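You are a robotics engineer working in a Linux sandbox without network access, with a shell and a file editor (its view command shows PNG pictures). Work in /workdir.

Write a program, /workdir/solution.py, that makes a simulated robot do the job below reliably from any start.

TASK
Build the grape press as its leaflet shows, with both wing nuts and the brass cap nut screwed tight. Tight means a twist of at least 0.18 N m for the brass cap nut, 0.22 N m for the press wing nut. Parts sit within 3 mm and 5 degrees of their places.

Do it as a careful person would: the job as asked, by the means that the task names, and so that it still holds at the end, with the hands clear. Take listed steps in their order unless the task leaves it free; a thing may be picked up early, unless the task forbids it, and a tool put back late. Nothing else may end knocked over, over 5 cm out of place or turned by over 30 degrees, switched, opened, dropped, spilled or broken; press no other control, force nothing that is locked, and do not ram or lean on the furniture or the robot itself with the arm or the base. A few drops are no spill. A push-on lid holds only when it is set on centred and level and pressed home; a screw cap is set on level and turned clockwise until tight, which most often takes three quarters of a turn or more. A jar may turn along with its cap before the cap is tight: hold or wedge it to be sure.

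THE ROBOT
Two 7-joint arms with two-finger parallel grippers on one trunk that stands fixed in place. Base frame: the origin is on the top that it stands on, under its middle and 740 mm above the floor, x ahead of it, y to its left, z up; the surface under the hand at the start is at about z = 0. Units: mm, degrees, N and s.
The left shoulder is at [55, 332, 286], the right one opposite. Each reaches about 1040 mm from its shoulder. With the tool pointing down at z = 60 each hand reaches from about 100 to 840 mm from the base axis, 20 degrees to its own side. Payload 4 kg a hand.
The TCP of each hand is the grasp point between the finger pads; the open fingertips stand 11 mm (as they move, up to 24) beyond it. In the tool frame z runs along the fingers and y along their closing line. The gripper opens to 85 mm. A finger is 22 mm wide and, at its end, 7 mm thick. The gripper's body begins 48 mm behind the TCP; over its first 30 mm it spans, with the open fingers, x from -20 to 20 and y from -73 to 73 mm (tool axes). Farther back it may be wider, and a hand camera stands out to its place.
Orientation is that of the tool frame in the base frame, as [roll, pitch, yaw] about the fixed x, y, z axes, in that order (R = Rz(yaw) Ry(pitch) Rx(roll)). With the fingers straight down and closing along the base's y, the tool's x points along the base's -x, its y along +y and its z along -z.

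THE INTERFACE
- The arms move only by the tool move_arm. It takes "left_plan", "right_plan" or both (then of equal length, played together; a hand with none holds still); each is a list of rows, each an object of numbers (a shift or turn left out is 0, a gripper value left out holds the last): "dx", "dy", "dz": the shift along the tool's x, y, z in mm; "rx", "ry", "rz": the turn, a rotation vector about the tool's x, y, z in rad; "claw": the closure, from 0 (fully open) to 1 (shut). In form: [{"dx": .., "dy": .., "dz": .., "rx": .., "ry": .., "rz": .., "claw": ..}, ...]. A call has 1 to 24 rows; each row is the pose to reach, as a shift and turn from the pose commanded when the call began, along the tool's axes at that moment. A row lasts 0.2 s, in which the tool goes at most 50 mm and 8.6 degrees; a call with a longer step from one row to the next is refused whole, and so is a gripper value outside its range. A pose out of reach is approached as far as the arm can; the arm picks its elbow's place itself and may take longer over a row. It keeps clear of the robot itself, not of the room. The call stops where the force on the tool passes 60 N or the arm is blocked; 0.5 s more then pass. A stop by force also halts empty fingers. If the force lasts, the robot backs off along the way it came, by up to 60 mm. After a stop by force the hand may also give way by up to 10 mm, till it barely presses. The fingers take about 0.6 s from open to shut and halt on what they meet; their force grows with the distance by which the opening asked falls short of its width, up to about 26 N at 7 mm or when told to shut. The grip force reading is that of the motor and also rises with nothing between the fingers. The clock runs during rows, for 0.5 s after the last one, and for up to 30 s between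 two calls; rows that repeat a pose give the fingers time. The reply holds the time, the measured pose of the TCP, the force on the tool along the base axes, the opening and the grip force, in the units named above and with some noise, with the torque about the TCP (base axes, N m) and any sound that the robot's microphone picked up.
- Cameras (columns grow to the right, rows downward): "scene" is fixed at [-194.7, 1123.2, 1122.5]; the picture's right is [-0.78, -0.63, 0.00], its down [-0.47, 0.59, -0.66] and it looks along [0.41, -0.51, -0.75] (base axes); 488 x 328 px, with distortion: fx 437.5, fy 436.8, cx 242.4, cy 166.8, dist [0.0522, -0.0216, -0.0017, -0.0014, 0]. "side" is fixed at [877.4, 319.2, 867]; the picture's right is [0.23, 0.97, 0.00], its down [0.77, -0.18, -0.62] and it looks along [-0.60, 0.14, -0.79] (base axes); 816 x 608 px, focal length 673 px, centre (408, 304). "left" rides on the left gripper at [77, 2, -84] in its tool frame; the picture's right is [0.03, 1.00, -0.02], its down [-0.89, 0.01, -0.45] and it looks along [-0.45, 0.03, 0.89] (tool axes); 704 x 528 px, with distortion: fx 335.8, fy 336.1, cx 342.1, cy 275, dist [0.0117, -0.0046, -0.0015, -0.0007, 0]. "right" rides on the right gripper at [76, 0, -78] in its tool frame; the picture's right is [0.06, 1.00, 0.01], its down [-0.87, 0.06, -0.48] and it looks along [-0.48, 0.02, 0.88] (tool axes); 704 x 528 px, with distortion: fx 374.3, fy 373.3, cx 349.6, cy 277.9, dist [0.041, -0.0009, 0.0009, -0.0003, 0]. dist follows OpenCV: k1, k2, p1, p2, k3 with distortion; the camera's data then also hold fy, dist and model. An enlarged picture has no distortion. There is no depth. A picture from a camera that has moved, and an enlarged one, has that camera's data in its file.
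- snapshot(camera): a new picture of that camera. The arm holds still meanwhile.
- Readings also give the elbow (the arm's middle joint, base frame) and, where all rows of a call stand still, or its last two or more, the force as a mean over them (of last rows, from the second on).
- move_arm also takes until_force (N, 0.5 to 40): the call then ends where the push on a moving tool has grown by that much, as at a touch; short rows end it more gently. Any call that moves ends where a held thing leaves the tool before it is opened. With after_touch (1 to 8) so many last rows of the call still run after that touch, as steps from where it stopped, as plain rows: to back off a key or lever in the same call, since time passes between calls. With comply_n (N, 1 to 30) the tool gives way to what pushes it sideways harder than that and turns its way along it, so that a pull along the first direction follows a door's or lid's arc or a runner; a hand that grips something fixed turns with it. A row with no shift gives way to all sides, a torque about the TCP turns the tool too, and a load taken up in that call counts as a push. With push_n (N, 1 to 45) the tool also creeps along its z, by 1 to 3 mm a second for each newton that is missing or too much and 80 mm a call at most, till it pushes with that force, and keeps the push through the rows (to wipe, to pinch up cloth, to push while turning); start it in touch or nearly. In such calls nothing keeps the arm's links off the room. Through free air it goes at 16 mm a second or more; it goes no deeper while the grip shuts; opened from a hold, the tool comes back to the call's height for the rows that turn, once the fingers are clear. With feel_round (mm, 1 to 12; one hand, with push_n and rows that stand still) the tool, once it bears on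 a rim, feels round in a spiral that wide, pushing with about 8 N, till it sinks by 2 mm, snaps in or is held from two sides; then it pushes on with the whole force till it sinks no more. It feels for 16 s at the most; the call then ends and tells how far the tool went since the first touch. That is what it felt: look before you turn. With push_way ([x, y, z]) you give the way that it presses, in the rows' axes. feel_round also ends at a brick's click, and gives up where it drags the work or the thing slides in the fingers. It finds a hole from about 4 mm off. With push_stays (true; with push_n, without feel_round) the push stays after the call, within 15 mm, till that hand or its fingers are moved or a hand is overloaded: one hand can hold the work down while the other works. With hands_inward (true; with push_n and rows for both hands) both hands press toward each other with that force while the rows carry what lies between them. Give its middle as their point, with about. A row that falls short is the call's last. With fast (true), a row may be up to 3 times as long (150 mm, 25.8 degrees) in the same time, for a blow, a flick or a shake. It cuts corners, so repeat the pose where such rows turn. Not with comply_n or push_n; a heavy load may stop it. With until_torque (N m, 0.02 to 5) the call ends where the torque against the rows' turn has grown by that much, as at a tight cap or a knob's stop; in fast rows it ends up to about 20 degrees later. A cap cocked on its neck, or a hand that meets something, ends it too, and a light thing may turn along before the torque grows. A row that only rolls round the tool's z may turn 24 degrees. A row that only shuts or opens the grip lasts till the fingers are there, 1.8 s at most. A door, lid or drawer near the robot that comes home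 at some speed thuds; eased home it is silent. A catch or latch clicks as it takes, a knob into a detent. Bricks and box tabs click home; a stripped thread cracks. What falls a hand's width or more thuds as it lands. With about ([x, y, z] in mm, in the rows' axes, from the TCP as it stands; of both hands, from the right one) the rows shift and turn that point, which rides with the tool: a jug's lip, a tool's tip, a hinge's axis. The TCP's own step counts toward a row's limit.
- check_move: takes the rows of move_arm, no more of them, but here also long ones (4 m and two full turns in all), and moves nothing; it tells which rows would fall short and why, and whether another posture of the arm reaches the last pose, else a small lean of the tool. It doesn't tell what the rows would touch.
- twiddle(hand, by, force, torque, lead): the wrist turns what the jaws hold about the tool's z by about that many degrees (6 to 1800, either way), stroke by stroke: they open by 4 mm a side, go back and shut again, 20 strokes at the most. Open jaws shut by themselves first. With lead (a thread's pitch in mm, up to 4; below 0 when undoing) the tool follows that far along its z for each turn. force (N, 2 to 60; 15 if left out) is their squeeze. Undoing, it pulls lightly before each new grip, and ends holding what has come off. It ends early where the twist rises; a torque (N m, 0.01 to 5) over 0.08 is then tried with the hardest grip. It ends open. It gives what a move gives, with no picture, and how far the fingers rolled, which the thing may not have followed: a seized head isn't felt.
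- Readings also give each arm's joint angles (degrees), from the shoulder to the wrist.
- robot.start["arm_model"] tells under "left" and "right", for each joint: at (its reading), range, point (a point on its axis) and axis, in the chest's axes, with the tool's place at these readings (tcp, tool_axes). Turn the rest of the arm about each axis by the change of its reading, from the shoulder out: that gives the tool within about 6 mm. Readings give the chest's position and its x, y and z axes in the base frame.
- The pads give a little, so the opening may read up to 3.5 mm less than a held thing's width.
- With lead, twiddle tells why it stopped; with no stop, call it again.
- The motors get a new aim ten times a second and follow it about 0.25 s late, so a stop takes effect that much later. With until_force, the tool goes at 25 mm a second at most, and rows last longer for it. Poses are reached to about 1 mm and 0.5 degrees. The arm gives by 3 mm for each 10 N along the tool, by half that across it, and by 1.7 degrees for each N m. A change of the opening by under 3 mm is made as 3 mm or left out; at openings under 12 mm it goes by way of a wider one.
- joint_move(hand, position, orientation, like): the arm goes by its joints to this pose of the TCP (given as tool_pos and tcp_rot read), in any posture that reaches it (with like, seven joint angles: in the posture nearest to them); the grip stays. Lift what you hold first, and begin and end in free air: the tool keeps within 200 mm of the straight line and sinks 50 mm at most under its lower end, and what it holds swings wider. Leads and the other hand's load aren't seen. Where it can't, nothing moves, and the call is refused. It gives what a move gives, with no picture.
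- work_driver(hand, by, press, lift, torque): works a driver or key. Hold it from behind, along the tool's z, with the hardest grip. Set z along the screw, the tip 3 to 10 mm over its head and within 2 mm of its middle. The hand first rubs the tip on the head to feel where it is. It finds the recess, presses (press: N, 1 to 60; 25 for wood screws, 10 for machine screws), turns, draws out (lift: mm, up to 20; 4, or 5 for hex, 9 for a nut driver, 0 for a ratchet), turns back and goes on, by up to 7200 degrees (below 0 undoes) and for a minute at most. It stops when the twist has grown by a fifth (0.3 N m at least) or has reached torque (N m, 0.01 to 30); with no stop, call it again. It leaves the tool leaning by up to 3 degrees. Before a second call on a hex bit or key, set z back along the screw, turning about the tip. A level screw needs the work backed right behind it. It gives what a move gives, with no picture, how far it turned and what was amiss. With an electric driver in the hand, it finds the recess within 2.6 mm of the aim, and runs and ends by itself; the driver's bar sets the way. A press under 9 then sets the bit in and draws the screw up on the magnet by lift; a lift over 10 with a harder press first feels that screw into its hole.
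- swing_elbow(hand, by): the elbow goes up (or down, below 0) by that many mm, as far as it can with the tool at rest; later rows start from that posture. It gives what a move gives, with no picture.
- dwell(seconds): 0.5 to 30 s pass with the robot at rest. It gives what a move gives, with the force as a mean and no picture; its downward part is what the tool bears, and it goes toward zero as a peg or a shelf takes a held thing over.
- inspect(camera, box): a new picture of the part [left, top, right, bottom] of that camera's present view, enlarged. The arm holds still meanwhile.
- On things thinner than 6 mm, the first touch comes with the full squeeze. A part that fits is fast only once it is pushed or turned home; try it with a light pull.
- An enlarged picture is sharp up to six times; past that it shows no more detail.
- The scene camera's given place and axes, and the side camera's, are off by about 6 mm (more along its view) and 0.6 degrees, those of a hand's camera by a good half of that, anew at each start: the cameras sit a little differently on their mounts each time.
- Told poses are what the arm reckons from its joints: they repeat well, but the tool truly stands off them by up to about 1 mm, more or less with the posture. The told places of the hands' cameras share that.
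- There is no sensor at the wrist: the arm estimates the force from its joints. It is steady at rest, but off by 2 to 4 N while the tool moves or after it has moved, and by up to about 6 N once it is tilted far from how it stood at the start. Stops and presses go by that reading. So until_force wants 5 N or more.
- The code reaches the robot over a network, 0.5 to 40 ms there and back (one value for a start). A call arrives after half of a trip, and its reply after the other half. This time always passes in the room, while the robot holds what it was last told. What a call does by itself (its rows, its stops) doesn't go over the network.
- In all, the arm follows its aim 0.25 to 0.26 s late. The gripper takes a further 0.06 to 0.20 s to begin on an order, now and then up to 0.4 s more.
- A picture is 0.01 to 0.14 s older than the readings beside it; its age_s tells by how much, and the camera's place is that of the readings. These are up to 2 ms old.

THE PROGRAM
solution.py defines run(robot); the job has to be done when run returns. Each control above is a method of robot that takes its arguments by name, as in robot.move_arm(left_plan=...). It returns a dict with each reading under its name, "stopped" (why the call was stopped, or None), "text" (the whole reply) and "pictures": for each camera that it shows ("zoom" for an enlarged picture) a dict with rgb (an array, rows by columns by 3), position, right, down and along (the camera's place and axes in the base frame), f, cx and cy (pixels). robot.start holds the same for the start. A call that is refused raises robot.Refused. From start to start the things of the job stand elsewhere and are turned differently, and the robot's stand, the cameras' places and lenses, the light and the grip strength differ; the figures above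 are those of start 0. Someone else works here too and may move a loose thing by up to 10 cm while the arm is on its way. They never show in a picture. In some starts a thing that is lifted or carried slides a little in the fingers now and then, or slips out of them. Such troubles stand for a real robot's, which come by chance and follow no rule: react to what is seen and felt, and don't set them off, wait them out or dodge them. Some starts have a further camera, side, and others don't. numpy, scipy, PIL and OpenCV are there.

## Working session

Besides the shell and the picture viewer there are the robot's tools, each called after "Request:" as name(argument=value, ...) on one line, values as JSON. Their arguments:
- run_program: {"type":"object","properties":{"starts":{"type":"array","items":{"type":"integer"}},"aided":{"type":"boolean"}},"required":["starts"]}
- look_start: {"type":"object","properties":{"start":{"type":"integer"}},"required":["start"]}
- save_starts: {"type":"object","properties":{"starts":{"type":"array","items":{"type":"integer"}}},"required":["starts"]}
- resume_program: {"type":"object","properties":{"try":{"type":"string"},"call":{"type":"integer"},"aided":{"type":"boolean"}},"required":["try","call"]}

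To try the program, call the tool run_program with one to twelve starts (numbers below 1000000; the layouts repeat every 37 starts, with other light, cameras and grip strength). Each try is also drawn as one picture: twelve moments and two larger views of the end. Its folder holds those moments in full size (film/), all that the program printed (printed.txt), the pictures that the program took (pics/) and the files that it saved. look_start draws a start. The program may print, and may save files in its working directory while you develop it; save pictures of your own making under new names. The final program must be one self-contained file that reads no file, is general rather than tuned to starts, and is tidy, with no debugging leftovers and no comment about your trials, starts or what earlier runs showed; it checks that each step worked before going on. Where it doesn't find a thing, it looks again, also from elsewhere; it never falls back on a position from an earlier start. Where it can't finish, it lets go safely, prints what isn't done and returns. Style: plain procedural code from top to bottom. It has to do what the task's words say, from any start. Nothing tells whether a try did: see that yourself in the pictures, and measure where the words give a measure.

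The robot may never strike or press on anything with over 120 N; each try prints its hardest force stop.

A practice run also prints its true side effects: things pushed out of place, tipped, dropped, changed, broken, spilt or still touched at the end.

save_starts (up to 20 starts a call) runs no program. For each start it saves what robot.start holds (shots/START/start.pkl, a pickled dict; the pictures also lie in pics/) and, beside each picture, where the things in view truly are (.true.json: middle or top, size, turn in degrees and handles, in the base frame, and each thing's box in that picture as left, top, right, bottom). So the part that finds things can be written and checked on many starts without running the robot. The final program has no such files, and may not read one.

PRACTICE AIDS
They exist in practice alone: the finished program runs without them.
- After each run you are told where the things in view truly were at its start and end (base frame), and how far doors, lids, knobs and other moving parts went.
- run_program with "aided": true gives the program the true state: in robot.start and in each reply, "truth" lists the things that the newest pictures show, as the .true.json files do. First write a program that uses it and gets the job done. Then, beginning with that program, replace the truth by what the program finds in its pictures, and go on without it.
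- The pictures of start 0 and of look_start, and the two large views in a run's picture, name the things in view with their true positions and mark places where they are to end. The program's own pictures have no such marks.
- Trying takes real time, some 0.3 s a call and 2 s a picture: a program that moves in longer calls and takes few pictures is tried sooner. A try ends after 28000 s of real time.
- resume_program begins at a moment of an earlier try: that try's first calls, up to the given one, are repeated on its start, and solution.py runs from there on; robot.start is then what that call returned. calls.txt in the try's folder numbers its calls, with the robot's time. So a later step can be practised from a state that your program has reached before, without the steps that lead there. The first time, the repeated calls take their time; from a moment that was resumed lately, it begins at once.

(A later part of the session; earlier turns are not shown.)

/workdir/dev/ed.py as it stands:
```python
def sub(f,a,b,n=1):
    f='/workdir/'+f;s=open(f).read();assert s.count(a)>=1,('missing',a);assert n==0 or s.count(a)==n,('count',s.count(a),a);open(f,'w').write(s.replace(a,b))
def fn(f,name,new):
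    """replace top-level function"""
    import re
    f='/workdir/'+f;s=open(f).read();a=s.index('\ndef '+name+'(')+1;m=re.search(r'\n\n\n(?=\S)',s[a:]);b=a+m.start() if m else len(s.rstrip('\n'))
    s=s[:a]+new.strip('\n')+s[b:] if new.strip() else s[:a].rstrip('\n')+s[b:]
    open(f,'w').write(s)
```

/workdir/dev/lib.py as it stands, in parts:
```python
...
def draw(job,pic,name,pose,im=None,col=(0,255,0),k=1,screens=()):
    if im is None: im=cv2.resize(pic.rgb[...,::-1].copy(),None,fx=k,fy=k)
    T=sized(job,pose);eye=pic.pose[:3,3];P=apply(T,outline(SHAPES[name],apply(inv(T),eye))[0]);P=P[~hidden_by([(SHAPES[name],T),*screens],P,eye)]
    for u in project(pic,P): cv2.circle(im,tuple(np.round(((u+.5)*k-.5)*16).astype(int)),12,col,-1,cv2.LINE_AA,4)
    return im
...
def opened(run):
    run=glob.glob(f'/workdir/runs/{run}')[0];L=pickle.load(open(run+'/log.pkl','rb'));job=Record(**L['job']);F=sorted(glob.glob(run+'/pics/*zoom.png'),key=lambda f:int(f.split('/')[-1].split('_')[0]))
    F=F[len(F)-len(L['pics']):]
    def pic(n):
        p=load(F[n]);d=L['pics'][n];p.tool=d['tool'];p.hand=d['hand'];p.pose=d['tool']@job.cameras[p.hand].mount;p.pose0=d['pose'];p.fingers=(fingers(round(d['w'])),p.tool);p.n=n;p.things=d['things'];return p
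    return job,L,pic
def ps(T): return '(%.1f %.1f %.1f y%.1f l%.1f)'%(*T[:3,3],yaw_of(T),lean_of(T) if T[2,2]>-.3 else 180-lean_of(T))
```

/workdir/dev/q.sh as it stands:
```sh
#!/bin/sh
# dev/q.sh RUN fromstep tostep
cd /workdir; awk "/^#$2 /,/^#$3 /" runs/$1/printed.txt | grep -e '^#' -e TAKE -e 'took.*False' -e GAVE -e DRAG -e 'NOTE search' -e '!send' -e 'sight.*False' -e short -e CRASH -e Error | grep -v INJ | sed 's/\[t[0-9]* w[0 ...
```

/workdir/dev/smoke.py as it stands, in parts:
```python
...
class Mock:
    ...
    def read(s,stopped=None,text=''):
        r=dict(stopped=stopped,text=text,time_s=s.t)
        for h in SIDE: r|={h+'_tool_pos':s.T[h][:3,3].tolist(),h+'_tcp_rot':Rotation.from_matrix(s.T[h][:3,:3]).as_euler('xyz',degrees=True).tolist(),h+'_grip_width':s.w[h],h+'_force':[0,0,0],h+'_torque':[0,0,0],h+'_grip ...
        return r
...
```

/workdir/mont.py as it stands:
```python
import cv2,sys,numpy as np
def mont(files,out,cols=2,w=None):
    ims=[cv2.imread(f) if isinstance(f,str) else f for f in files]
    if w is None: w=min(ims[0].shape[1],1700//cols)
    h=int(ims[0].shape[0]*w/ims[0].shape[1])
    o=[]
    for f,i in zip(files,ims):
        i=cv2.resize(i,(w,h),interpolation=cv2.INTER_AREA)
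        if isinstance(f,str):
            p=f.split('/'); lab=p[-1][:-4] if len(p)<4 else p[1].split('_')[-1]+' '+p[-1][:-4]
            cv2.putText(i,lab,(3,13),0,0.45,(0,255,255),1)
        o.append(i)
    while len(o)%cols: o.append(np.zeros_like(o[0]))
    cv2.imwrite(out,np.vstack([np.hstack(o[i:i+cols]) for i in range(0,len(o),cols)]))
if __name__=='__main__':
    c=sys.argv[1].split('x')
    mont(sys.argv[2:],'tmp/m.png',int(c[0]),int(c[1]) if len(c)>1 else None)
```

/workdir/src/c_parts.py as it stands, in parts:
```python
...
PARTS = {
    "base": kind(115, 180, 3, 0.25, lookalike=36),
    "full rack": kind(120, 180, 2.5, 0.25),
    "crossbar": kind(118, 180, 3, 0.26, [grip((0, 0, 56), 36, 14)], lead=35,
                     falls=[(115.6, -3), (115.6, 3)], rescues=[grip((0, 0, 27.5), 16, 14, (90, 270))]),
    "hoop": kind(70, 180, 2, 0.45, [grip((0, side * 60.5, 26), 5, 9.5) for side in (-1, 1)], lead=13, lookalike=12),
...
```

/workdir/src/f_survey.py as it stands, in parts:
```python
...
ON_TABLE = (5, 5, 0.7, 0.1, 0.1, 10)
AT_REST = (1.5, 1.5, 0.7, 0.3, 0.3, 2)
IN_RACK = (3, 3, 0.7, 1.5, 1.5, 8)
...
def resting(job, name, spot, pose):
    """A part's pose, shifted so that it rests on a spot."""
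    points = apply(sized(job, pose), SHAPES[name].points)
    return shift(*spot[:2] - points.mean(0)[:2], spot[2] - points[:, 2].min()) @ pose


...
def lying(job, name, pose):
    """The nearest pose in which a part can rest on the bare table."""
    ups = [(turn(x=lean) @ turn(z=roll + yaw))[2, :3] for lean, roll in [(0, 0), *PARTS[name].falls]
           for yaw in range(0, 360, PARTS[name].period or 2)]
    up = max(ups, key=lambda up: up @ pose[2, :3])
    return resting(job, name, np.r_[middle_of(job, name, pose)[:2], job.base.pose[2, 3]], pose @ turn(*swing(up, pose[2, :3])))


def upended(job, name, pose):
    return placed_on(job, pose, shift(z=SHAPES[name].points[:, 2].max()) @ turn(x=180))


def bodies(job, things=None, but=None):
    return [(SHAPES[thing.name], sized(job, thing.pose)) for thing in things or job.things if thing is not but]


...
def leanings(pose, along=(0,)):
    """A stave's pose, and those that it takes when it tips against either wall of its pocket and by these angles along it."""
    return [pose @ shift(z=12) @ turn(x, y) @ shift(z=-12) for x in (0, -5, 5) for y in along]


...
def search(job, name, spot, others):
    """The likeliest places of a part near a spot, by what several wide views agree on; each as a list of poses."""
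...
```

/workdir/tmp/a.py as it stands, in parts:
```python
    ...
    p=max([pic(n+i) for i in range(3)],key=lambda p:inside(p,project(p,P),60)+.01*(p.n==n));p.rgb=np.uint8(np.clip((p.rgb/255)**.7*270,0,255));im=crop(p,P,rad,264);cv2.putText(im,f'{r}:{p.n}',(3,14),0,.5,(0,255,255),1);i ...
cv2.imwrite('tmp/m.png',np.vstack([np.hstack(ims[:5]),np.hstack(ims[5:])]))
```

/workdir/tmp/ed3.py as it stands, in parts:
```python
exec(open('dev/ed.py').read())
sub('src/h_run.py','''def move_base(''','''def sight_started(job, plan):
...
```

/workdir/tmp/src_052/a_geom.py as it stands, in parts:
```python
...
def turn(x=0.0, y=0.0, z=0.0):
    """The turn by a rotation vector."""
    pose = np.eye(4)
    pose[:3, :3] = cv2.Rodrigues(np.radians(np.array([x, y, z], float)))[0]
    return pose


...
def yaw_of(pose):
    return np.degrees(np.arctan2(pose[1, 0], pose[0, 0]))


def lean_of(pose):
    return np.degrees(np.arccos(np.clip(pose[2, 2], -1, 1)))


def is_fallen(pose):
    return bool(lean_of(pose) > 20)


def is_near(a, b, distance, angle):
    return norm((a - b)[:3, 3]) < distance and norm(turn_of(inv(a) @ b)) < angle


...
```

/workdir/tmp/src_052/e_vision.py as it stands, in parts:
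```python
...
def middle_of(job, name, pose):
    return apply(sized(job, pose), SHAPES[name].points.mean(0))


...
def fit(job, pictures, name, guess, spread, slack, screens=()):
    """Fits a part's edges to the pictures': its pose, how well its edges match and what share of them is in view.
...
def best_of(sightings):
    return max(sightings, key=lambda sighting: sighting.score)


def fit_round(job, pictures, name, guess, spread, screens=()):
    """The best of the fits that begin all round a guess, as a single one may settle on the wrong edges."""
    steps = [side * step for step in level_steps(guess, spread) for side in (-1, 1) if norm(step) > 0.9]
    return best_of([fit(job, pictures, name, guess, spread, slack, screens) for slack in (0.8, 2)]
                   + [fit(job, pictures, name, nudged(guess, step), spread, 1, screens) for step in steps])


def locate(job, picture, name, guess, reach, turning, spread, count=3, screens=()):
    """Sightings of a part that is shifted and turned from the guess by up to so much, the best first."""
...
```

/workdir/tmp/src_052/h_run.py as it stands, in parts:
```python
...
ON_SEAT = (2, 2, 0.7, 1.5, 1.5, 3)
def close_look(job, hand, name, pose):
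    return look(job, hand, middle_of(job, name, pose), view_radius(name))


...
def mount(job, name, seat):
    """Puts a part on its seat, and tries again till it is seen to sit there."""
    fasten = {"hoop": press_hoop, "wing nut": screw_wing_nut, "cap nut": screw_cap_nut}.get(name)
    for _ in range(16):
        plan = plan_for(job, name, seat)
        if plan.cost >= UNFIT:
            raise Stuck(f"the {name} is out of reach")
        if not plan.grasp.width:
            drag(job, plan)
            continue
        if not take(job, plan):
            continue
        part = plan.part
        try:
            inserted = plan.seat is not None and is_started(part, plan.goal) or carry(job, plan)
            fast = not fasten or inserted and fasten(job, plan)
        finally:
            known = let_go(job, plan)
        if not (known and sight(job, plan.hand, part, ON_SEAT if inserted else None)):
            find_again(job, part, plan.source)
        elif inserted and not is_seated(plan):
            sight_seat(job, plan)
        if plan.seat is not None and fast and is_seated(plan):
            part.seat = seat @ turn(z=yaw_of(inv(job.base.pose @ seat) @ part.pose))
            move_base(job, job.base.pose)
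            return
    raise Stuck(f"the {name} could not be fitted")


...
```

```bash
cd /workdir; cat src/e_vision.py; cat dev/lib.py; ls runs | sed 's/_.*//' | uniq -c | tr '\n' ' '; df -h . | tail -1
```

```text
# ---------------------------------------------------------------- pictures

def camera_pose(shot):
    pose = shift(*shot["position"])
    pose[:3, :3] = Rotation.from_matrix(np.transpose([shot["right"], shot["down"], shot["along"]])).as_matrix()
    return pose


def project(picture, points):
    local = apply(inv(picture.pose), points)
    return picture.centre + picture.focal * local[..., :2] / np.maximum(local[..., 2:], 1)


def on_plane(picture, pixel, height):
    """The point of a level plane that a pixel shows."""
    ray = picture.pose[:3, :3] @ (*(pixel - picture.centre) / picture.focal, 1)
    return picture.pose[:3, 3] + ray * (height - picture.pose[2, 3]) / ray[2]


def inside(picture, pixels, margin):
    return ((pixels > margin) & (pixels < np.array(picture.image.shape[1::-1]) - 1 - margin)).all(-1)


def plan_view(picture, image, corner, cell, counts):
    """An image of the picture's size laid onto the level plane through corner, and where it covers it."""
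    lens = np.array([[picture.focal, 0, picture.centre[0]], [0, picture.focal, picture.centre[1]], [0, 0, 1]])
    mapping = lens @ (inv(picture.pose) @ shift(*corner))[:3, [0, 1, 3]] @ np.diag([cell, cell, 1])
    flags = cv2.INTER_LINEAR | cv2.WARP_INVERSE_MAP
    covered = cv2.warpPerspective(np.ones(image.shape[:2], np.uint8), mapping, counts, flags=flags)
    return (cv2.warpPerspective(image, mapping, counts, flags=flags, borderMode=cv2.BORDER_REPLICATE),
            cv2.erode(covered, np.ones((3, 3))))


def edge_field(image):
    """For each pixel, the squared colour gradient as a complex number with twice the gradient's angle."""
    gradient = cv2.Sobel(image, -1, 1, 0, scale=1 / 8) + 1j * cv2.Sobel(image, -1, 0, 1, scale=1 / 8)
    return np.einsum("ijk,ijk->ij", gradient, gradient)


def sized(job, pose):
    return pose @ np.diag([job.size, job.size, job.size, 1])


def middle_of(job, name, pose):
    return apply(sized(job, pose), SHAPES[name].points.mean(0))


def scan(job, picture, name, guess, reach, yaws, cell, count):
    """The poses at the height of the guess, and within reach of it, where the picture has most of a part's edges."""
    form = SHAPES[name]
    rest = sized(job, shift(*-guess[:3, 3]) @ guess)
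    points, ways = apply(rest, form.points), form.ways @ guess[:3, :3].T
    eyes = [apply(turn(z=angle), (170, 0, 500)) for angle in range(10, 360, 60)]
    weights = sum(~hidden_by([(form, rest)], points, eye) for eye in eyes) * (abs(ways[:, 2]) < 0.35)
    radius = norm(points[:, :2], axis=1).max() + 2 * cell
    side = fft.next_fast_len(int(2 * (reach + radius) / cell) + 1)
    corner = guess[:3, 3] - (side // 2 * cell, side // 2 * cell, 0)
    image = cv2.GaussianBlur(picture.image, (0, 0), 0.5 * cell * picture.focal / norm((picture.pose - guess)[:3, 3]))
    levels, left = [], weights.copy()
    while len(levels) < 4 and left.sum() > 0.1 * weights.sum():
        near = abs(points[:, 2] - np.unique(points[:, 2].round())[:, None]) < 1.5 * cell
        chosen = near[np.argmax(near @ left)] & (left > 0)
        view, covered = plan_view(picture, image, corner + (0, 0, points[chosen, 2].mean()), cell, (side, side))
        field = edge_field(view)
        strength = abs(field)
        field *= covered / (strength + cv2.blur(strength, (7, 7)) + 1e-4)
        levels.append((chosen, fft.fft2(field)))
        left[chosen] = 0
    best, best_yaw = np.zeros((2, side, side), np.float32)
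    for yaw in yaws:
        spin = np.exp(1j * np.radians(yaw))
        total = 0
        for chosen, spectrum in levels:
            places = points[chosen] @ (1, 1j, 0) * spin / cell
            template = np.zeros((side, side), np.complex64)
            np.add.at(template, (places.imag.round().astype(int), places.real.round().astype(int)),
                      -weights[chosen] * (ways[chosen] @ (1, 1j, 0) * spin) ** 2)
            total = total + spectrum * fft.fft2(template).conj()
        match = fft.ifft2(total).real
        best_yaw[match > best] = yaw
        best = np.maximum(best, match)
    rows, columns = np.nonzero((best == cv2.dilate(best, np.ones((7, 7)))) & (best > 0))
    peaks = [(row, column) for row, column in zip(rows, columns) if max(abs(row - side // 2), abs(column - side // 2)) * cell <= reach]
    return [shift(*corner + (column * cell, row * cell, 0)) @ turn(z=best_yaw[row, column]) @ shift(*-guess[:3, 3]) @ guess
            for row, column in sorted(peaks, key=lambda peak: -best[peak])[:count]]


def slide_into_place(job, picture, name, poses, reach):
    """Shifts each pose, level and by up to reach, to where the picture has most of the part's edges."""
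    form, eye = SHAPES[name], picture.pose[:3, 3]
    strength = picture.edges[..., 2]
    field = picture.edges[..., :2] / (strength + cv2.blur(strength, (9, 9)) + picture.grain)[..., None]
    field = np.complex64(cv2.GaussianBlur(field, (0, 0), 1.5)[::3, ::3] @ (1, 1j))
    cells = int(reach * picture.focal / eye[2] / 3) + 1
    windows = np.lib.stride_tricks.sliding_window_view(np.pad(field, 3 * cells), (2 * cells + 1,) * 2)
    for pose in poses:
        placing, middle = sized(job, pose), middle_of(job, name, pose)
        points, ways = outline(form, apply(inv(placing), eye))
        facing = np.flatnonzero(~hidden_by([(form, placing)], apply(placing, points), eye))[::2]
        pixels, ahead = (project(picture, apply(placing, ends[facing])) for ends in (points, points + ways))
        tangents = (ahead - pixels) @ (1, -1j) + 1e-9
        columns, rows = np.clip(np.int32(pixels / 3 + 0.5) + 2 * cells, 0, np.array(windows.shape[1::-1]) - 1).T
        match = np.tensordot(np.complex64(-tangents ** 2 / abs(tangents)), windows[rows, columns], 1).real
        offset = 3 * (np.array(np.unravel_index(match.argmax(), match.shape))[::-1] - cells)
        found = on_plane(picture, project(picture, middle) + offset, middle[2])
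        yield Record(pose=shift(*found - middle) @ pose, score=match.max() / np.sqrt(abs(tangents).sum()))


def edges_across(picture, pixels, normals, reach):
    """The places and the weights of the picture's edges along each normal."""
    steps = np.arange(-reach - 1, reach + 2)
    spots = pixels[:, None] + steps[:, None] * normals[:, None]
    tangents = normals[:, None, ::-1] * (-1, 1)
    samples = sum(cv2.remap(picture.edges, np.float32(spots + along * tangents), None, cv2.INTER_LINEAR) for along in (-2, 0, 2)) / 3
    doubled = (normals @ (1, 1j))[:, None] ** 2
    across = np.maximum(samples[..., 0] * doubled.real + samples[..., 1] * doubled.imag, 0)
    before, here, after = np.sqrt([across[:, :-2], across[:, 1:-1], across[:, 2:]])
    peak = (here > before) & (here >= after)
    return (steps[1:-1] + peak * 0.5 * (before - after) / np.minimum(before - 2 * here + after, -1e-9),
            peak * (across / (samples[..., 2] + picture.grain))[:, 1:-1] ** 2)


def edges_in_view(job, picture, name, pose, screens):
    """The points and the directions of a part's edges that a picture can show, and their share of all that face it."""
    form, placing, eye = SHAPES[name], sized(job, pose), picture.pose[:3, 3]
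    points, ways = outline(form, apply(inv(placing), eye))
    places = apply(placing, points)
    facing = ~hidden_by([(form, placing)], places, eye)
    seen = facing & inside(picture, project(picture, places), 4)
    seen[seen] = ~hidden_by([picture.fingers, *screens], places[seen], eye)
    return Record(picture=picture, points=points[seen], ways=ways[seen], share=seen.sum() / max(facing.sum(), 1))


def edge_matches(job, view, pose, reach):
    """For each edge point: its normal, its length and how it moves with the pose, and the picture's edges near it."""
    pixels = project(view.picture, apply(sized(job, pose), view.points))
    tangents = (project(view.picture, apply(sized(job, pose), view.points + view.ways / 10)) - pixels) * 10
    lengths = norm(tangents, axis=1) + 1e-12
    normals = tangents[:, ::-1] * (-1, 1) / lengths[:, None]
    slopes = [((project(view.picture, apply(sized(job, nudged(pose, step)), view.points)) - pixels) * normals).sum(1) * 100
              for step in np.eye(6) / 100]
    return normals, lengths, np.transpose(slopes), *edges_across(view.picture, pixels, normals, reach)


def fit(job, pictures, name, guess, spread, slack, screens=()):
    """Fits a part's edges to the pictures': its pose, how well its edges match and what share of them is in view.

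    spread: how far the pose may be from the guess along and about level axes; slack: how far the edges may be;
    screens: the bodies that may hide it."""
    stiffness = inv(level_steps(guess, spread).T @ level_steps(guess, spread))
    pixels_per_mm = pictures[0].focal / norm((pictures[0].pose - guess)[:3, 3])
    finest = max(1.0, 0.25 * min(len(pictures), 2) * pixels_per_mm)
    pose, moved = guess, np.zeros(6)
    for stage, blur in enumerate([*np.geomspace(max(slack * pixels_per_mm, finest), finest, 6), finest]):
        if stage in (0, 4):
            views = [edges_in_view(job, picture, name, pose, screens) for picture in pictures]
            views = [view for view in views if len(view.points) >= 12]
            if not views:
                return Record(pose=guess, score=0.0, share=0.0)
        matches = [edge_matches(job, view, pose, int(3 * blur) + 1) for view in views]
        normals, lengths, slopes, offsets, weights = map(np.concatenate, zip(*matches))
        worth, step = np.minimum(lengths / pixels_per_mm, 1), np.zeros(6)
        for _ in range(5):
            pull = weights * np.exp(-0.5 * ((offsets - (slopes @ step)[:, None]) / blur) ** 2)
            trust = 0.3 * worth / (pull.sum(1) + 0.3) / blur ** 2
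            step = np.linalg.solve(slopes.T @ (slopes * (trust * pull.sum(1))[:, None]) + stiffness,
                                   slopes.T @ (trust * (pull * offsets).sum(1)) - stiffness @ moved)
        pose, moved = nudged(pose, step), moved + step
    bearings = np.array([(np.cos(a), np.sin(a)) for a in np.arange(8) * np.pi / 8])
    owners = np.repeat(np.eye(len(views)), [len(view.points) for view in views], axis=1)
    votes = owners[:, None] * worth * (0.05 + (bearings @ normals.T) ** 4)
    return Record(pose=pose, score=(votes @ pull.max(1) / votes.sum(2)).min(1).mean(),
                  share=sum(view.share for view in views) / len(pictures))


def best_of(sightings):
    return max(sightings, key=lambda sighting: sighting.score)


def fit_round(job, pictures, name, guess, spread, screens=()):
    """The best of the fits that begin all round a guess, as a single one may settle on the wrong edges."""
    steps = [side * step for step in level_steps(guess, spread) for side in (-1, 1) if norm(step) > 0.9]
    return best_of([fit(job, pictures, name, guess, spread, slack, screens) for slack in (0.8, 2)]
                   + [fit(job, pictures, name, nudged(guess, step), spread, 1, screens) for step in steps])


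def locate(job, picture, name, guess, reach, turning, spread, count=3, screens=()):
    """Sightings of a part that is shifted and turned from the guess by up to so much, the best first."""
    part = PARTS[name]
    cell = part.cell if reach > 40 else part.cell / 2
    pitch = np.degrees(2.5 * cell / part.radius)
    steps = int(min(turning, part.period / 2) / pitch + 0.5)
    poses = scan(job, picture, name, guess, reach, np.arange(-steps, steps + 1) * pitch, cell, count)
    sightings = [fit(job, [picture], name, pose, spread, cell, screens) for pose in poses or [guess]]
    sightings.sort(key=lambda sighting: -sighting.score)
    if part.lookalike and turning > part.lookalike and sightings[0].score > part.sure / 2:
        turned = [fit(job, [picture], name, sightings[0].pose @ turn(z=yaw), spread, cell, screens)
                  for yaw in range(0, part.period, part.lookalike)]
        sightings[0] = best_of(turned)
    return sightings


def take_picture(job, hand, frame):
    shot = job.robot.inspect(camera=hand, box=[int(edge) for edge in frame])["pictures"]["zoom"]
    image = cv2.GaussianBlur(np.log(np.float32(shot["rgb"]) + 20), (0, 0), 0.8)
    field = edge_field(image)
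    tool = camera_pose(shot) @ inv(job.cameras[hand].told)
    return Record(tool=tool, pose=tool @ job.cameras[hand].mount, focal=shot["f"], centre=np.array([shot["cx"], shot["cy"]]),
                  image=image, edges=np.dstack([field.real, field.imag, abs(field)]), grain=4 * np.median(abs(field)) + 2e-5,
                  frame=frame, fingers=(fingers(round(opening(job, hand))), tool))


def seen_at(job, hand, tool, points):
    """Where points show in a hand camera's whole view, as shares of its width and height."""
    camera = job.cameras[hand]
    return project(Record(pose=tool @ camera.mount, focal=camera.focal, centre=camera.centre), points) / camera.frame


def look(job, hand, point, radius):
    """An enlarged picture of what lies within a radius of a point."""
    camera, tool = job.cameras[hand], tool_pose(job, hand)
    depth = apply(inv(tool @ camera.mount), point)[2]
    half = np.clip(camera.focal * radius / max(depth, 1) / camera.frame[1], 1 / 12, 1 / 2)
    middle = np.clip(seen_at(job, hand, tool, point), half, 1 - half)
    return take_picture(job, hand, np.r_[(middle - half) * camera.frame, (middle + half) * camera.frame])

import sys,glob,json,pickle,time;sys.path.insert(0,"/workdir")
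for f_ in sorted(glob.glob('/workdir/src/*.py')): exec(compile(open(f_).read(),f_,'exec'))
from mont import mont
np.set_printoptions(suppress=True,linewidth=200,precision=2)
def load(f):
    p=json.load(open(f[:-4]+'.json'));p['rgb']=cv2.imread(f)[...,::-1].copy()
    image=cv2.GaussianBlur(np.log(np.float32(p['rgb'])+20),(0,0),0.8);F=edge_field(image)
    return Record(pose=camera_pose(p),focal=p['f'],centre=np.array([p['cx'],p['cy']]),rgb=p['rgb'],image=image,edges=np.dstack([F.real,F.imag,abs(F)]),grain=4*np.median(abs(F))+2e-5,file=f)
def truth(S):
    pts={}
    for f in glob.glob(f'/workdir/shots/{S%37}/pics/*.true.json'):
        t=json.load(open(f));t=t if isinstance(t,list) else t.get('things',t)
        for o in t: pts[(o['name'],tuple(o['centre']))]=o
    return list(pts.values())
def draw(job,pic,name,pose,im=None,col=(0,255,0),k=1,screens=()):
    if im is None: im=cv2.resize(pic.rgb[...,::-1].copy(),None,fx=k,fy=k)
    T=sized(job,pose);eye=pic.pose[:3,3];P=apply(T,outline(SHAPES[name],apply(inv(T),eye))[0]);P=P[~hidden_by([(SHAPES[name],T),*screens],P,eye)]
    for u in project(pic,P): cv2.circle(im,tuple(np.round(((u+.5)*k-.5)*16).astype(int)),12,col,-1,cv2.LINE_AA,4)
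    return im
def crop(pic,P,rad,size=120,im=None):
    u=project(pic,P);r=rad*pic.focal/norm(P-pic.pose[:3,3]);k=size/2/r
    return cv2.warpAffine(pic.rgb[...,::-1].copy() if im is None else im,np.array([[k,0,size/2-k*u[0]],[0,k,size/2-k*u[1]]]),(size,size))
def opened(run):
    run=glob.glob(f'/workdir/runs/{run}')[0];L=pickle.load(open(run+'/log.pkl','rb'));job=Record(**L['job']);F=sorted(glob.glob(run+'/pics/*zoom.png'),key=lambda f:int(f.split('/')[-1].split('_')[0]))
    F=F[len(F)-len(L['pics']):]
    def pic(n):
        p=load(F[n]);d=L['pics'][n];p.tool=d['tool'];p.hand=d['hand'];p.pose=d['tool']@job.cameras[p.hand].mount;p.pose0=d['pose'];p.fingers=(fingers(round(d['w'])),p.tool);p.n=n;p.things=d['things'];return p
    return job,L,pic
def ps(T): return '(%.1f %.1f %.1f y%.1f l%.1f)'%(*T[:3,3],yaw_of(T),lean_of(T) if T[2,2]>-.3 else 180-lean_of(T))
      1 003       1 004       1 005       1 006       1 007       1 008      12 009       4 010       4 011       1 012       1 013       1 014       1 015       4 016       1 017       1 018       1 019       1 020       1 021       1 022       1 023       4 024       4 025      12 026       1 027       1 028       1 029       1 030       1 031       1 032       1 033       1 034       1 035       1 036       1 037       1 038       1 039       1 040      12 041       1 042       1 043       1 044       1 045       1 046       6 047       8 048       1 049       1 050       6 051       6 052      12 053 /dev/vda        252G   10G   72G  13% /
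```

```bash
cd /workdir; cat > dev/t20.py <<'E'
exec(open('dev/lib.py').read())
import os
for run in sorted(sum([glob.glob('runs/%s_*'%r) for r in sys.argv[1:]],[])):
    if not os.path.exists(run+'/log.pkl'): continue
    job,L,pic=opened(run[5:])
    name=None;out=[]
    for l in open(run+'/printed.txt'):
        m=re.search(r'TAKE ([a-z ]+) \(',l)
        if m: name=m[1]
        m=re.match(r'   sight p(\d+) (\w+)',l)
        if m and name in('wing nut','washer','cap nut','handle'):
            n=int(m[1]);F=[f for f in L['fits'] if f[0]==n and f[1]==name];b=max(F,key=lambda f:f[4])
            if b[3][2,3]>60: continue
            p=pic(n);spot=np.r_[middle_of(job,name,b[3])[:2],job.base.pose[2,3]]
            t=time.time();sc=[]
            for lean,roll in [(0,0)]+PARTS[name].falls:
                r=best_of(fit(job,[p],name,resting(job,name,spot,turn(z=yaw)@turn(x=lean)@turn(z=roll)),ON_TABLE,2) for yaw in range(0,360,20))
                r=fit_round(job,[p],name,r.pose,np.minimum(ON_TABLE,(2,2,2,2,2,8)))
                sc.append(r.score)
            out.append('%s%s p%d %.2f:%s'%('***'*int(np.argmax(sc)>0),name[:2],n,b[4],'/'.join('%d'%(100*s) for s in sc))+(' L%d'%lean_of(b[3]))*int(lean_of(b[3])>5))
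    print(run[5:],' | '.join(out),flush=True)
E
time python3 dev/t20.py 053 041 048 050
```

```text
041_start15 wa p119 0.74:76/21 | wa p125 0.74:76/18 | wi p131 0.78:80/16 | wi p152 0.73:75/19 | wi p154 0.02:2/2
041_start16 
041_start19 wa p116 0.75:75/15 | wa p122 0.85:86/15 | wi p128 0.77:77/15 | wi p150 0.79:80/15 | ha p172 0.57:56/31 | ca p178 0.79:76/34/32 | ca p182 0.83:80/35/30 | ca p183 0.85:83/21/37
041_start20 wa p132 0.82:81/15 | wa p138 0.78:78/25 | wi p144 0.70:70/15 | wi p166 0.69:68/16 | ha p187 0.50:49/45 | ca p199 0.75:73/22/31
041_start21 wa p115 0.80:82/17 | wa p121 0.86:86/18 | wi p127 0.79:80/14 | wi p148 0.75:77/13 | ha p169 0.55:55/30 | ca p175 0.88:85/23/39
041_start23 wa p109 0.81:81/15 | wa p115 0.80:81/14 | ***wa p117 0.02:2/3 | wa p119 0.80:81/29 | wi p125 0.78:78/14 | wi p143 0.75:75/14 | wi p147 0.79:78/10 | wi p148 0.76:76/15 | ha p166 0.52:52/29 | ca p172 0.83:81/21/42
041_start24 wa p114 0.80:80/29 | wa p120 0.80:81/17 | wi p126 0.74:75/17 | wi p144 0.77:77/20
041_start25 wa p111 0.86:88/23 | wa p117 0.87:87/18 | wi p123 0.75:75/17 | wi p144 0.78:78/17 | wi p148 0.79:79/17 | wi p149 0.80:80/16 | ***wi p151 0.04:4/7 | wi p154 0.76:76/15
041_start27 wa p107 0.81:84/15 | wa p113 0.77:78/18 | wi p119 0.75:75/14 | wi p139 0.77:77/13 | ha p159 0.46:45/22 | ca p165 0.75:74/24/13 | ca p169 0.90:86/24/10 | ca p170 0.82:79/26/36
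041_start28 wa p109 0.86:86/15 | wa p115 0.81:82/18 | wi p121 0.74:76/11 | wi p142 0.72:74/19 | wi p146 0.72:73/18 | wi p147 0.77:77/16 | ha p168 0.54:52/33 | ca p174 0.85:82/28/34
041_start29 wa p107 0.82:83/23 | wa p113 0.83:83/21 | wi p119 0.76:76/13 | wi p138 0.67:67/17 | ha p157 0.54:53/26 | ca p163 0.88:85/25/34 | ca p167 0.92:87/26/32 | ca p168 0.90:87/21/37
041_start30 wa p109 0.81:79/18 | wa p115 0.84:85/17 | wi p121 0.78:78/19 | wi p139 0.76:77/14 | ha p157 0.39:39/21 | ***ha p176 0.13:22/23 | ha p179 0.48:49/27 | ca p185 0.82:78/23/58
048_start37 wa p140 0.80:81/16 | wa p152 0.79:79/16 | wa p158 0.73:75/11 | wa p160 0.01:1/1
048_start40 wa p144 0.84:84/19 | ***wa p146 0.03:2/5 | wa p157 0.87:87/18 | wa p163 0.83:84/25 | wi p169 0.76:76/17 | wi p171 0.77:76/13 | wi p172 0.75:74/17 | ***wi p185 0.67:16/25 L90 | ***wi p187 0.07:6/11 L89 | wi p198 0.71:72/15 | wi p220 0.70:70/19 | wi p222 0.72:71/18 | wi p223 0.74:74/16 | ha p245 0.59:58/26
048_start42 wa p151 0.72:72/15 | wa p157 0.77:77/14 | wi p163 0.74:74/15 | wi p175 0.58:67/12 | wi p193 0.81:81/13 | wi p195 0.82:82/13 | wi p196 0.77:77/16 | ha p214 0.52:51/27 | ca p220 0.86:86/27/35 | ca p232 0.80:82/32/13 | ca p234 0.78:78/31/39 | ca p235 0.83:83/28/41
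048_start46 wa p146 0.79:79/29 | wa p148 0.82:83/31 | wa p149 0.80:80/21 | wa p155 0.82:83/16 | wi p161 0.76:79/24 | wi p163 0.77:78/17 | wi p164 0.74:75/13 | ***wi p176 0.52:14/55 L124 | ***wi p188 0.61:13/59 L124 | wi p200 0.72:73/15 | wi p202 0.73:71/15 | wi p203 0.75:75/13 | wi p223 0.63:64/9 | wi p225 0.63:62/8 | wi p226 0.76:76/16 | ha p246 0.55:55/41 | ha p258 0.52:55/27 | ca p264 0.79:80/28/25 | ca p266 0.68:71/30/29 | ca p267 0.77:75/25/33
048_start52 wa p231 0.81:81/23 | wa p243 0.80:82/21 | wa p249 0.80:81/21 | wi p255 0.70:70/14 | wi p276 0.77:76/18 | wi p278 0.75:75/14 | wi p279 0.74:74/14 | ha p291 0.54:54/23 | ca p297 0.86:86/26/35 | ca p299 0.84:85/25/33 | ca p300 0.84:85/25/33
048_start59 wa p183 0.84:84/17 | wa p195 0.85:85/19
048_start63 wa p282 0.80:81/22 | ***wa p294 0.71:18/71 L90 | ***wa p306 0.62:14/63 L89 | wa p318 0.77:80/20 | ***wa p320 0.02:2/2 | wa p331 0.80:81/20 | wa p337 0.83:83/26 | wi p343 0.76:76/17 | wi p355 0.68:71/13 | wi p356 0.74:73/11 | wi p358 0.41:70/12 | wi p359 0.73:74/15 | wi p360 0.76:76/19 | wi p379 0.68:68/15 | wi p381 0.65:68/14 | wi p382 0.76:76/17 | ha p400 0.56:57/27 | ca p406 0.52:55/25/18 | ca p408 0.70:71/26/32 | ca p410 0.73:71/27/37 | ca p411 0.70:67/30/30 | ca p412 0.82:79/27/27 | ca p413 0.77:74/25/23 | ca p415 0.77:79/26/27 | ca p416 0.79:79/24/36 | ***ca p418 0.02:2/4/1 | ***ca p429 0.76:77/29/80 L179
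048_start70 wa p175 0.77:77/16 | wa p181 0.78:77/20 | wi p187 0.77:78/14 | wi p205 0.68:69/18 | ha p217 0.55:54/33 | ca p223 0.72:72/25/47 | ca p225 0.71:72/24/39 | ca p226 0.76:78/26/47 | ***ca p228 0.03:3/5/2 | ca p239 0.72:73/27/44
050_start63 
053_start111 wa p108 0.68:71/16 | wa p114 0.77:74/12 | wa p116 0.81:80/21 | wa p117 0.79:84/18 | wi p123 0.74:73/17 | wi p141 0.59:60/16 | wi p143 0.68:67/18 | wi p144 0.74:73/20 | ***wi p146 0.01:2/3 | wi p157 0.75:75/16 | ha p175 0.51:51/28 | ca p187 0.81:81/28/13 | ca p189 0.81:81/25/12 | ca p190 0.82:80/23/34
053_start112 wa p139 0.76:76/23 | wa p145 0.83:83/16 | wi p151 0.71:72/17 | wi p171 0.74:74/14 | ha p191 0.53:52/29 | ca p197 0.68:68/23/33
053_start113 wa p113 0.82:83/16 | wa p119 0.76:79/15 | wi p125 0.76:75/16 | wi p148 0.77:76/18 | ha p171 0.56:56/33 | ca p177 0.84:84/19/48
053_start114 wa p125 0.77:78/25 | wa p131 0.84:83/18 | wi p137 0.69:69/16 | wi p139 0.65:66/18 | wi p140 0.73:73/18 | wi p162 0.79:78/19 | wi p164 0.79:78/16 | wi p165 0.80:80/22 | ha p187 0.55:55/28 | ca p193 0.85:84/22/49
053_start115 wa p117 0.81:82/14 | wa p123 0.81:82/15 | wi p129 0.81:81/15 | wi p152 0.67:67/13 | wi p154 0.56:63/14 | wi p155 0.72:78/15 | ha p178 0.48:47/26 | ca p184 0.74:75/21/40
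053_start116 wa p130 0.84:83/15 | wa p136 0.82:83/16 | wi p142 0.69:69/17 | wi p160 0.76:76/12 | wi p162 0.73:76/15 | wi p163 0.76:76/14 | ha p181 0.52:54/33 | ca p187 0.82:84/30/35
053_start117 wa p112 0.76:78/17 | ***wa p114 0.02:1/2 | wa p125 0.82:82/23 | wa p131 0.84:86/17 | wi p137 0.82:81/15 | wi p158 0.78:78/15 | ha p179 0.57:57/29 | ca p185 0.72:73/26/41
053_start118 wa p119 0.85:86/19 | wa p125 0.82:81/27 | wi p131 0.77:78/18 | wi p150 0.79:79/15 | wi p152 0.80:79/14 | wi p153 0.73:72/16 | ha p171 0.50:49/35 | ca p177 0.77:79/28/32 | ca p179 0.81:84/31/41 | ca p180 0.79:80/20/39
053_start119 wa p111 0.75:76/22 | wa p117 0.81:81/16 | wi p123 0.73:73/15 | ***wi p125 0.01:1/1 | wi p136 0.71:71/12 | wi p138 0.74:73/11 | wi p139 0.79:78/15 | wi p157 0.68:68/13 | wi p159 0.67:67/12 | wi p160 0.76:76/11 | ha p178 0.57:57/29 | ca p184 0.84:83/30/37
053_start120 wa p119 0.77:80/27 | wa p121 0.76:79/32 | wa p122 0.75:77/14 | wa p128 0.75:77/16 | wi p134 0.74:74/17 | wi p136 0.74:74/16 | wi p137 0.75:74/14 | wi p157 0.63:63/10 | wi p159 0.67:69/9 | wi p160 0.72:71/14 | ha p181 0.49:49/27 | ca p187 0.77:79/32/28 | ca p189 0.80:79/32/17 | ca p190 0.73:74/24/30
053_start121 wa p119 0.80:82/19 | wa p125 0.80:80/15 | wi p131 0.63:63/15 | wi p155 0.60:64/15 | ha p176 0.48:48/20 | ca p182 0.73:73/21/41 | ***ca p184 0.60:64/15/73 | ***ca p185 0.62:65/20/68
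053_start122 wa p110 0.82:81/17 | wa p116 0.84:85/16 | wi p122 0.72:71/13 | wi p124 0.73:73/13 | wi p125 0.80:80/16 | wi p145 0.77:77/16 | ha p165 0.55:54/29 | ca p171 0.84:84/29/47
real	2m45.216s
user	2m41.570s
sys	0m0.739s
```

```bash
cd /workdir; cat > tmp/e.py <<'E'
exec(open('dev/ed.py').read())
fn('h_run','sight','''def right_way_up(job, picture, sighting, screens):
    """The cap nut has much the same outline either way up; it stands on its dome if the edges of its bore match too."""
    other = fit_round(job, [picture], "cap nut", upended(job, "cap nut", sighting.pose), AT_REST, screens)
    domed, bored = sorted((sighting, other), key=lambda each: lean_of(each.pose))
    return bored if bored.score > domed.score - 0.08 else domed


def sight(job, hand, part, seated=False):
    """A close look at a part; tells whether it was seen near its known pose, and corrects that."""
    facts, screens, fallen = PARTS[part.name], bodies(job, but=part), is_fallen(part.pose)
    picture, stave = close_look(job, hand, part.name, part.pose), part.name == "stave" and not fallen
    level = not stave and is_near(part.pose, lying(job, part.name, part.pose), 4, 1)
    spread = np.array(ON_SEAT if seated else ON_TABLE if level else IN_RACK) * (1, 1, 1, 1, 1, facts.period > 0 or fallen)
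    found = locate(job, picture, part.name, part.pose, 6 if stave else 12, 90 if facts.lookalike else 12, spread, 2, screens)
    best = best_of(found + [fit_round(job, [picture], part.name, guess, np.minimum(spread, (2, 2, 2, 2, 2, 8)), screens)
                            for guess in (leanings(part.pose) if stave else [part.pose])])
    if best.score < facts.sure or best.share < 0.4:
        return False
    if part.name == "cap nut" and not seated and abs(best.pose[2, 2]) > 0.9:
        best = right_way_up(job, picture, best, screens)
    part.pose = best.pose @ turn(z=180 * (abs(yaw_of(inv(part.pose) @ best.pose)) > 90))
    return True
''')
sub('h_run','sight(job, plan.hand, part, ON_SEAT if inserted else None)','sight(job, plan.hand, part, inserted)')
E
cat dev/ed.py; python3 tmp/e.py; dev/q.sh 053_start116 7 8; sed -n '/^#7 /,/^#8 /p' runs/053_start116/printed.txt | cut -c1-220
```

```text
def sub(f,a,b,n=1):
    f='/workdir/'+f;s=open(f).read();assert s.count(a)>=1,('missing',a);assert n==0 or s.count(a)==n,('count',s.count(a),a);open(f,'w').write(s.replace(a,b))
def fn(f,name,new):
    """replace top-level function"""
    import re
    f='/workdir/'+f;s=open(f).read();a=s.index('\ndef '+name+'(')+1;m=re.search(r'\n\n\n(?=\S)',s[a:]);b=a+m.start() if m else len(s.rstrip('\n'))
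    s=s[:a]+new.strip('\n')+s[b:] if new.strip() else s[:a].rstrip('\n')+s[b:]
    open(f,'w').write(s)
#7 call 235 stave
[p72] TAKE stave (250 142 8 y-77 l0.2) right cost 2 w 10 tilt 0 (250 142 104 y102 l0.2) -> (509 -89 122 y-71 l0.0)
 right 10 until_force row 6: touch (509 -90 143 y-71 l0.7) 
 short 19 [-0. -0.1]
 right 10 until_force row 6: touch (508 -90 143 y-71 l1.6) 
 short 19 [0 0.3]
 right 9 until_force row 6: touch (510 -90 143 y-71 l1.0) 
 short 19 [-0 0.2]
 right 10 until_force row 7: touch (509 -89 143 y-71 l1.7) 
 short 19 [ 0 -0.6]
 right 10 until_force row 6: touch (510 -91 142 y-71 l1.3) 
 short 19 [ 0 -0.2]
 short 0 [ 0 -0.3]
[p90] TAKE stave (251 141 8 y-78 l0.8) right cost 6 w 10 tilt 0 (251 139 103 y101 l0.8) -> (509 -90 122 y108 l0.0)
 short -1 [-0 -0.3]
#8 call 318 stave
#7 call 235 stave
[t421 w560 p72] TAKE stave (250.1 142.3 8.3 y-77.2 l0.2) right cost 2.4 w 10 tilt 0 (250.1 142.0 104.0 y102.8 l0.2) -> (509.4 -89.3 122.7 y-71.2 l0.0)
   sight p72 True 0.73 sh 0.92 [-0.8  0.5  0.4] [ 0.   0.2 -0.5]
   guide p73 0.70 sh 0.87 [ 0.1  0.3 -1.1] [-0.   0.1  0.1]
   took t436.3 True w 0.1 31.0 [-1.2, -2.8, 1.5]
   base p74 0.45 sh 0.69 [-0.5 -0.3 -0.3] [-0. -0. -0.]
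   held p76 0.47 sh 0.93 [-1.9 -0.  -0.2] [ 0.   0.9 -0. ] w 0.1
   !send c256 t457.9 right 10 until_force row 6: touch (509.5 -90.6 143.4 y-71.2 l0.7) 
   short 19.3 [-0.  -0.1]
   base p77 0.45 sh 0.70 [ 0.2 -0.1 -0. ] [-0. -0.  0.]
   held p79 0.52 sh 0.93 [-0.9  0.9  0.2] [ 0.6  0.5 -0.2] w 0.1
   !send c263 t468.7 right 10 until_force row 6: touch (508.9 -90.6 143.8 y-71.2 l1.6) 
   short 19.9 [0.8 0.3]
   base p80 0.45 sh 0.70 [-0.1  0.   0.2] [-0. -0. -0.]
   held p82 0.45 sh 0.92 [ 0.9 -0.1 -0.2] [-0.  -0.3  0. ] w 0.1
   !send c270 t479.4 right 9 until_force row 6: touch (510.8 -90.0 143.8 y-71.2 l1.0) 
   short 19.5 [-0.1  0.2]
   base p83 0.45 sh 0.70 [ 0.   0.  -0.1] [-0. -0.  0.]
   held p85 0.51 sh 0.93 [-1.2  0.5  0.5] [0.3 0.5 0.2] w 0.1
   !send c277 t490.3 right 10 until_force row 7: touch (509.8 -89.5 143.6 y-71.2 l1.7) 
   short 19.8 [ 0.9 -0.6]
   base p86 0.44 sh 0.67 [-0.3  0.1 -0.1] [-0. -0.  0.]
   held p88 0.49 sh 0.93 [-0.2 -0.5  0.4] [-0.3 -0.1 -0. ] w 0.1
   !send c284 t501.0 right 10 until_force row 6: touch (510.0 -91.7 142.9 y-71.2 l1.3) 
   short 19.6 [ 0.5 -0.2]
   short 0.5 [ 0.7 -0.3]
   sight p89 True 0.72 sh 0.94 [ 2.1 -0.1  0.6] [-0.   0.3 -0.7]
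[t522 w686 p90] TAKE stave (251.0 141.0 8.1 y-78.4 l0.8) right cost 6.2 w 10 tilt 0 (251.3 139.6 103.7 y101.6 l0.8) -> (509.1 -90.0 122.5 y108.8 l0.0)
   sight p90 True 0.72 sh 1.00 [2.2 0.1 0.2] [-0.  -1.4  0.2]
   guide p91 0.65 sh 0.95 [-0.2 -0.2 -0.9] [-0.   0.3 -0.2]
   took t534.8 True w 0.1 31.2 [-0.9, -3.3, 0.7]
   base p92 0.46 sh 0.72 [0.7 0.2 0.2] [0. 0. 0.]
   held p94 0.53 sh 0.92 [-1.1 -0.7 -0.7] [-0.2  1.3 -0.8] w 0.1
   short -1.2 [-0.2 -0.3]
   sight p95 True 0.71 sh 0.74 [0.5 0.7 0.3] [ 0.3 -0.4  0.7]
#8 call 318 staveTraceback (most recent call last):
  File "/workdir/tmp/e.py", line 2, in <module>
    fn('h_run','sight','''def right_way_up(job, picture, sighting, screens):
    ~~^^^^^^^^^^^^^^^^^^^^^^^^^^^^^^^^^^^^^^^^^^^^^^^^^^^^^^^^^^^^^^^^^^^^^^
        """The cap nut has much the same outline either way up; it stands on its dome if the edges of its bore match too."""
        ^^^^^^^^^^^^^^^^^^^^^^^^^^^^^^^^^^^^^^^^^^^^^^^^^^^^^^^^^^^^^^^^^^^^^^^^^^^^^^^^^^^^^^^^^^^^^^^^^^^^^^^^^^^^^^^^^^^^
    ...<19 lines>...
        return True
        ^^^^^^^^^^^
    ''')
    ^^^^
  File "<string>", line 6, in fn
FileNotFoundError: [Errno 2] No such file or directory: '/workdir/h_run'
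```

```bash
cd /workdir; sed -i "s|'h_run'|'src/h_run.py'|" tmp/e.py; python3 tmp/e.py; cat > tmp/t.py <<'E'
exec(open('dev/lib.py').read())
job,L,pic=opened('053_start116')
ims=[]
for n in (73,74,76,79,92,94):
    p=pic(n);F=[f for f in L['fits'] if f[0]==n];b=max(F,key=lambda f:f[4])
    im=draw(job,p,b[1],b[3]);cv2.putText(im,str(n),(5,20),0,.7,(0,255,255),2);ims.append(cv2.resize(im,(660,495)))
    print(n,b[1],ps(b[3]),b[4],ps(p.tool))
cv2.imwrite('tmp/m.png',np.vstack([np.hstack(ims[:3]),np.hstack(ims[3:])]))
E
python3 tmp/t.py; head -12 runs/053_start116/printed.txt | cut -c1-300
```

```text
73 stave (250.7 143.1 7.5 y-77.6 l0.5) 0.700646895736976 (250.0 143.0 104.6 y102.5 l0.7)
74 base (455.2 -108.4 -2.8 y54.8 l0.0) 0.4529961898530988 (509.2 -90.4 268.6 y-71.2 l0.1)
76 stave (509.9 -91.9 141.1 y108.7 l0.9) 0.47177781257071916 (509.6 -91.0 238.5 y-71.3 l0.0)
79 stave (508.2 -90.8 142.2 y108.6 l0.6) 0.5154939737514036 (509.0 -90.7 239.4 y-71.2 l1.2)
92 base (455.2 -107.8 -2.6 y54.8 l0.0) 0.4620114368011362 (508.8 -88.6 269.4 y108.7 l0.2)
94 stave (508.2 -89.0 141.2 y-72.1 l1.3) 0.5301930542430688 (508.6 -88.7 239.2 y108.7 l0.1)
[t13 w14 p1] base (453.5 -106.3 0.0 y55.0 l0.0) 0.9708707700235142
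   straighten left (421.2 82.5 369.7 y39.5 l22.2) [-16  41 -80  70  19  95 -96] [ 11  23 -16  71 -15  94 -65] None 3.6s
  calib n 14 rms [0.56 0.41 0.73 1.49 1.13 0.56] [-1.   -2.57 -2.38 -0.13  1.45  2.03  2.47  3.6  -0.3  -0.29 -0.17  1.    0.55 -1.77  0.07 -0.15  0.18]
  calib n 14 rms [0.55 0.41 0.72 1.5  1.13 0.56] [ 0.    0.    0.   -0.   -0.    2.04  2.47  3.6  -0.3  -0.29 -0.17  1.    0.56 -1.77  0.07 -0.15  0.18]
[t62 w100 p15] calibrated True (455.0 -108.6 -2.4 y54.8 l0.0) 0.9849
[t126 w237 p27] survey leaflet (592.3 210.8 -2.4 y88.0 l0.0) base(455.0 -108.6 -2.4 y54.8 l0.0) full rack(244.1 174.1 -2.1 y-78.4 l0.1) crossbar(195.1 -137.4 -2.7 y-72.0 l0.1) hoop(661.7 100.0 -3.8 y3.0 l0.0) strainer(654.5 -201.1 -1.7 y-0.1 l0.0) handle(444.5 142.9 -2.3 y30.4 l0.0) wing nut(760.6 -
[t148 w267 p30] staves (331.9 159.1 7.8 y-78.2 l0.4) (318.7 222.8 8.4 y-79.2 l0.4) (154.9 189.2 8.5 y-78.6 l0.9) (197.0 197.0 8.5 y-78.7 l0.3) (278.1 214.6 8.5 y-78.9 l0.4) (291.1 150.8 8.1 y-74.6 l0.4) (250.1 142.3 8.3 y-77.2 l0.2) (238.2 206.1 8.6 y-79.0 l0.7) (167.7 125.1 7.7 y-78.2 l0.9) (209.5 
#0 call 64 strainer
[t148 w267 p30] TAKE strainer (654.5 -201.1 -1.7 y-0.1 l0.0) right cost 0.2 w 14 tilt 0 (654.5 -201.1 28.2 y9.9 l0.0) -> (455.0 -108.6 57.1 y-5.2 l0.0)
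   sight p30 True 0.56 sh 1.00 [ 2.   0.9 -1.8] [ 0.  -0.1 -0. ]
   guide p31 0.58 sh 0.88 [-0.2 -0.1  0.2] [ 0.1 -0.1  0. ]
   took t166.1 True w -0.1 30.9 [-1.8, -0.9, -0.2]
```

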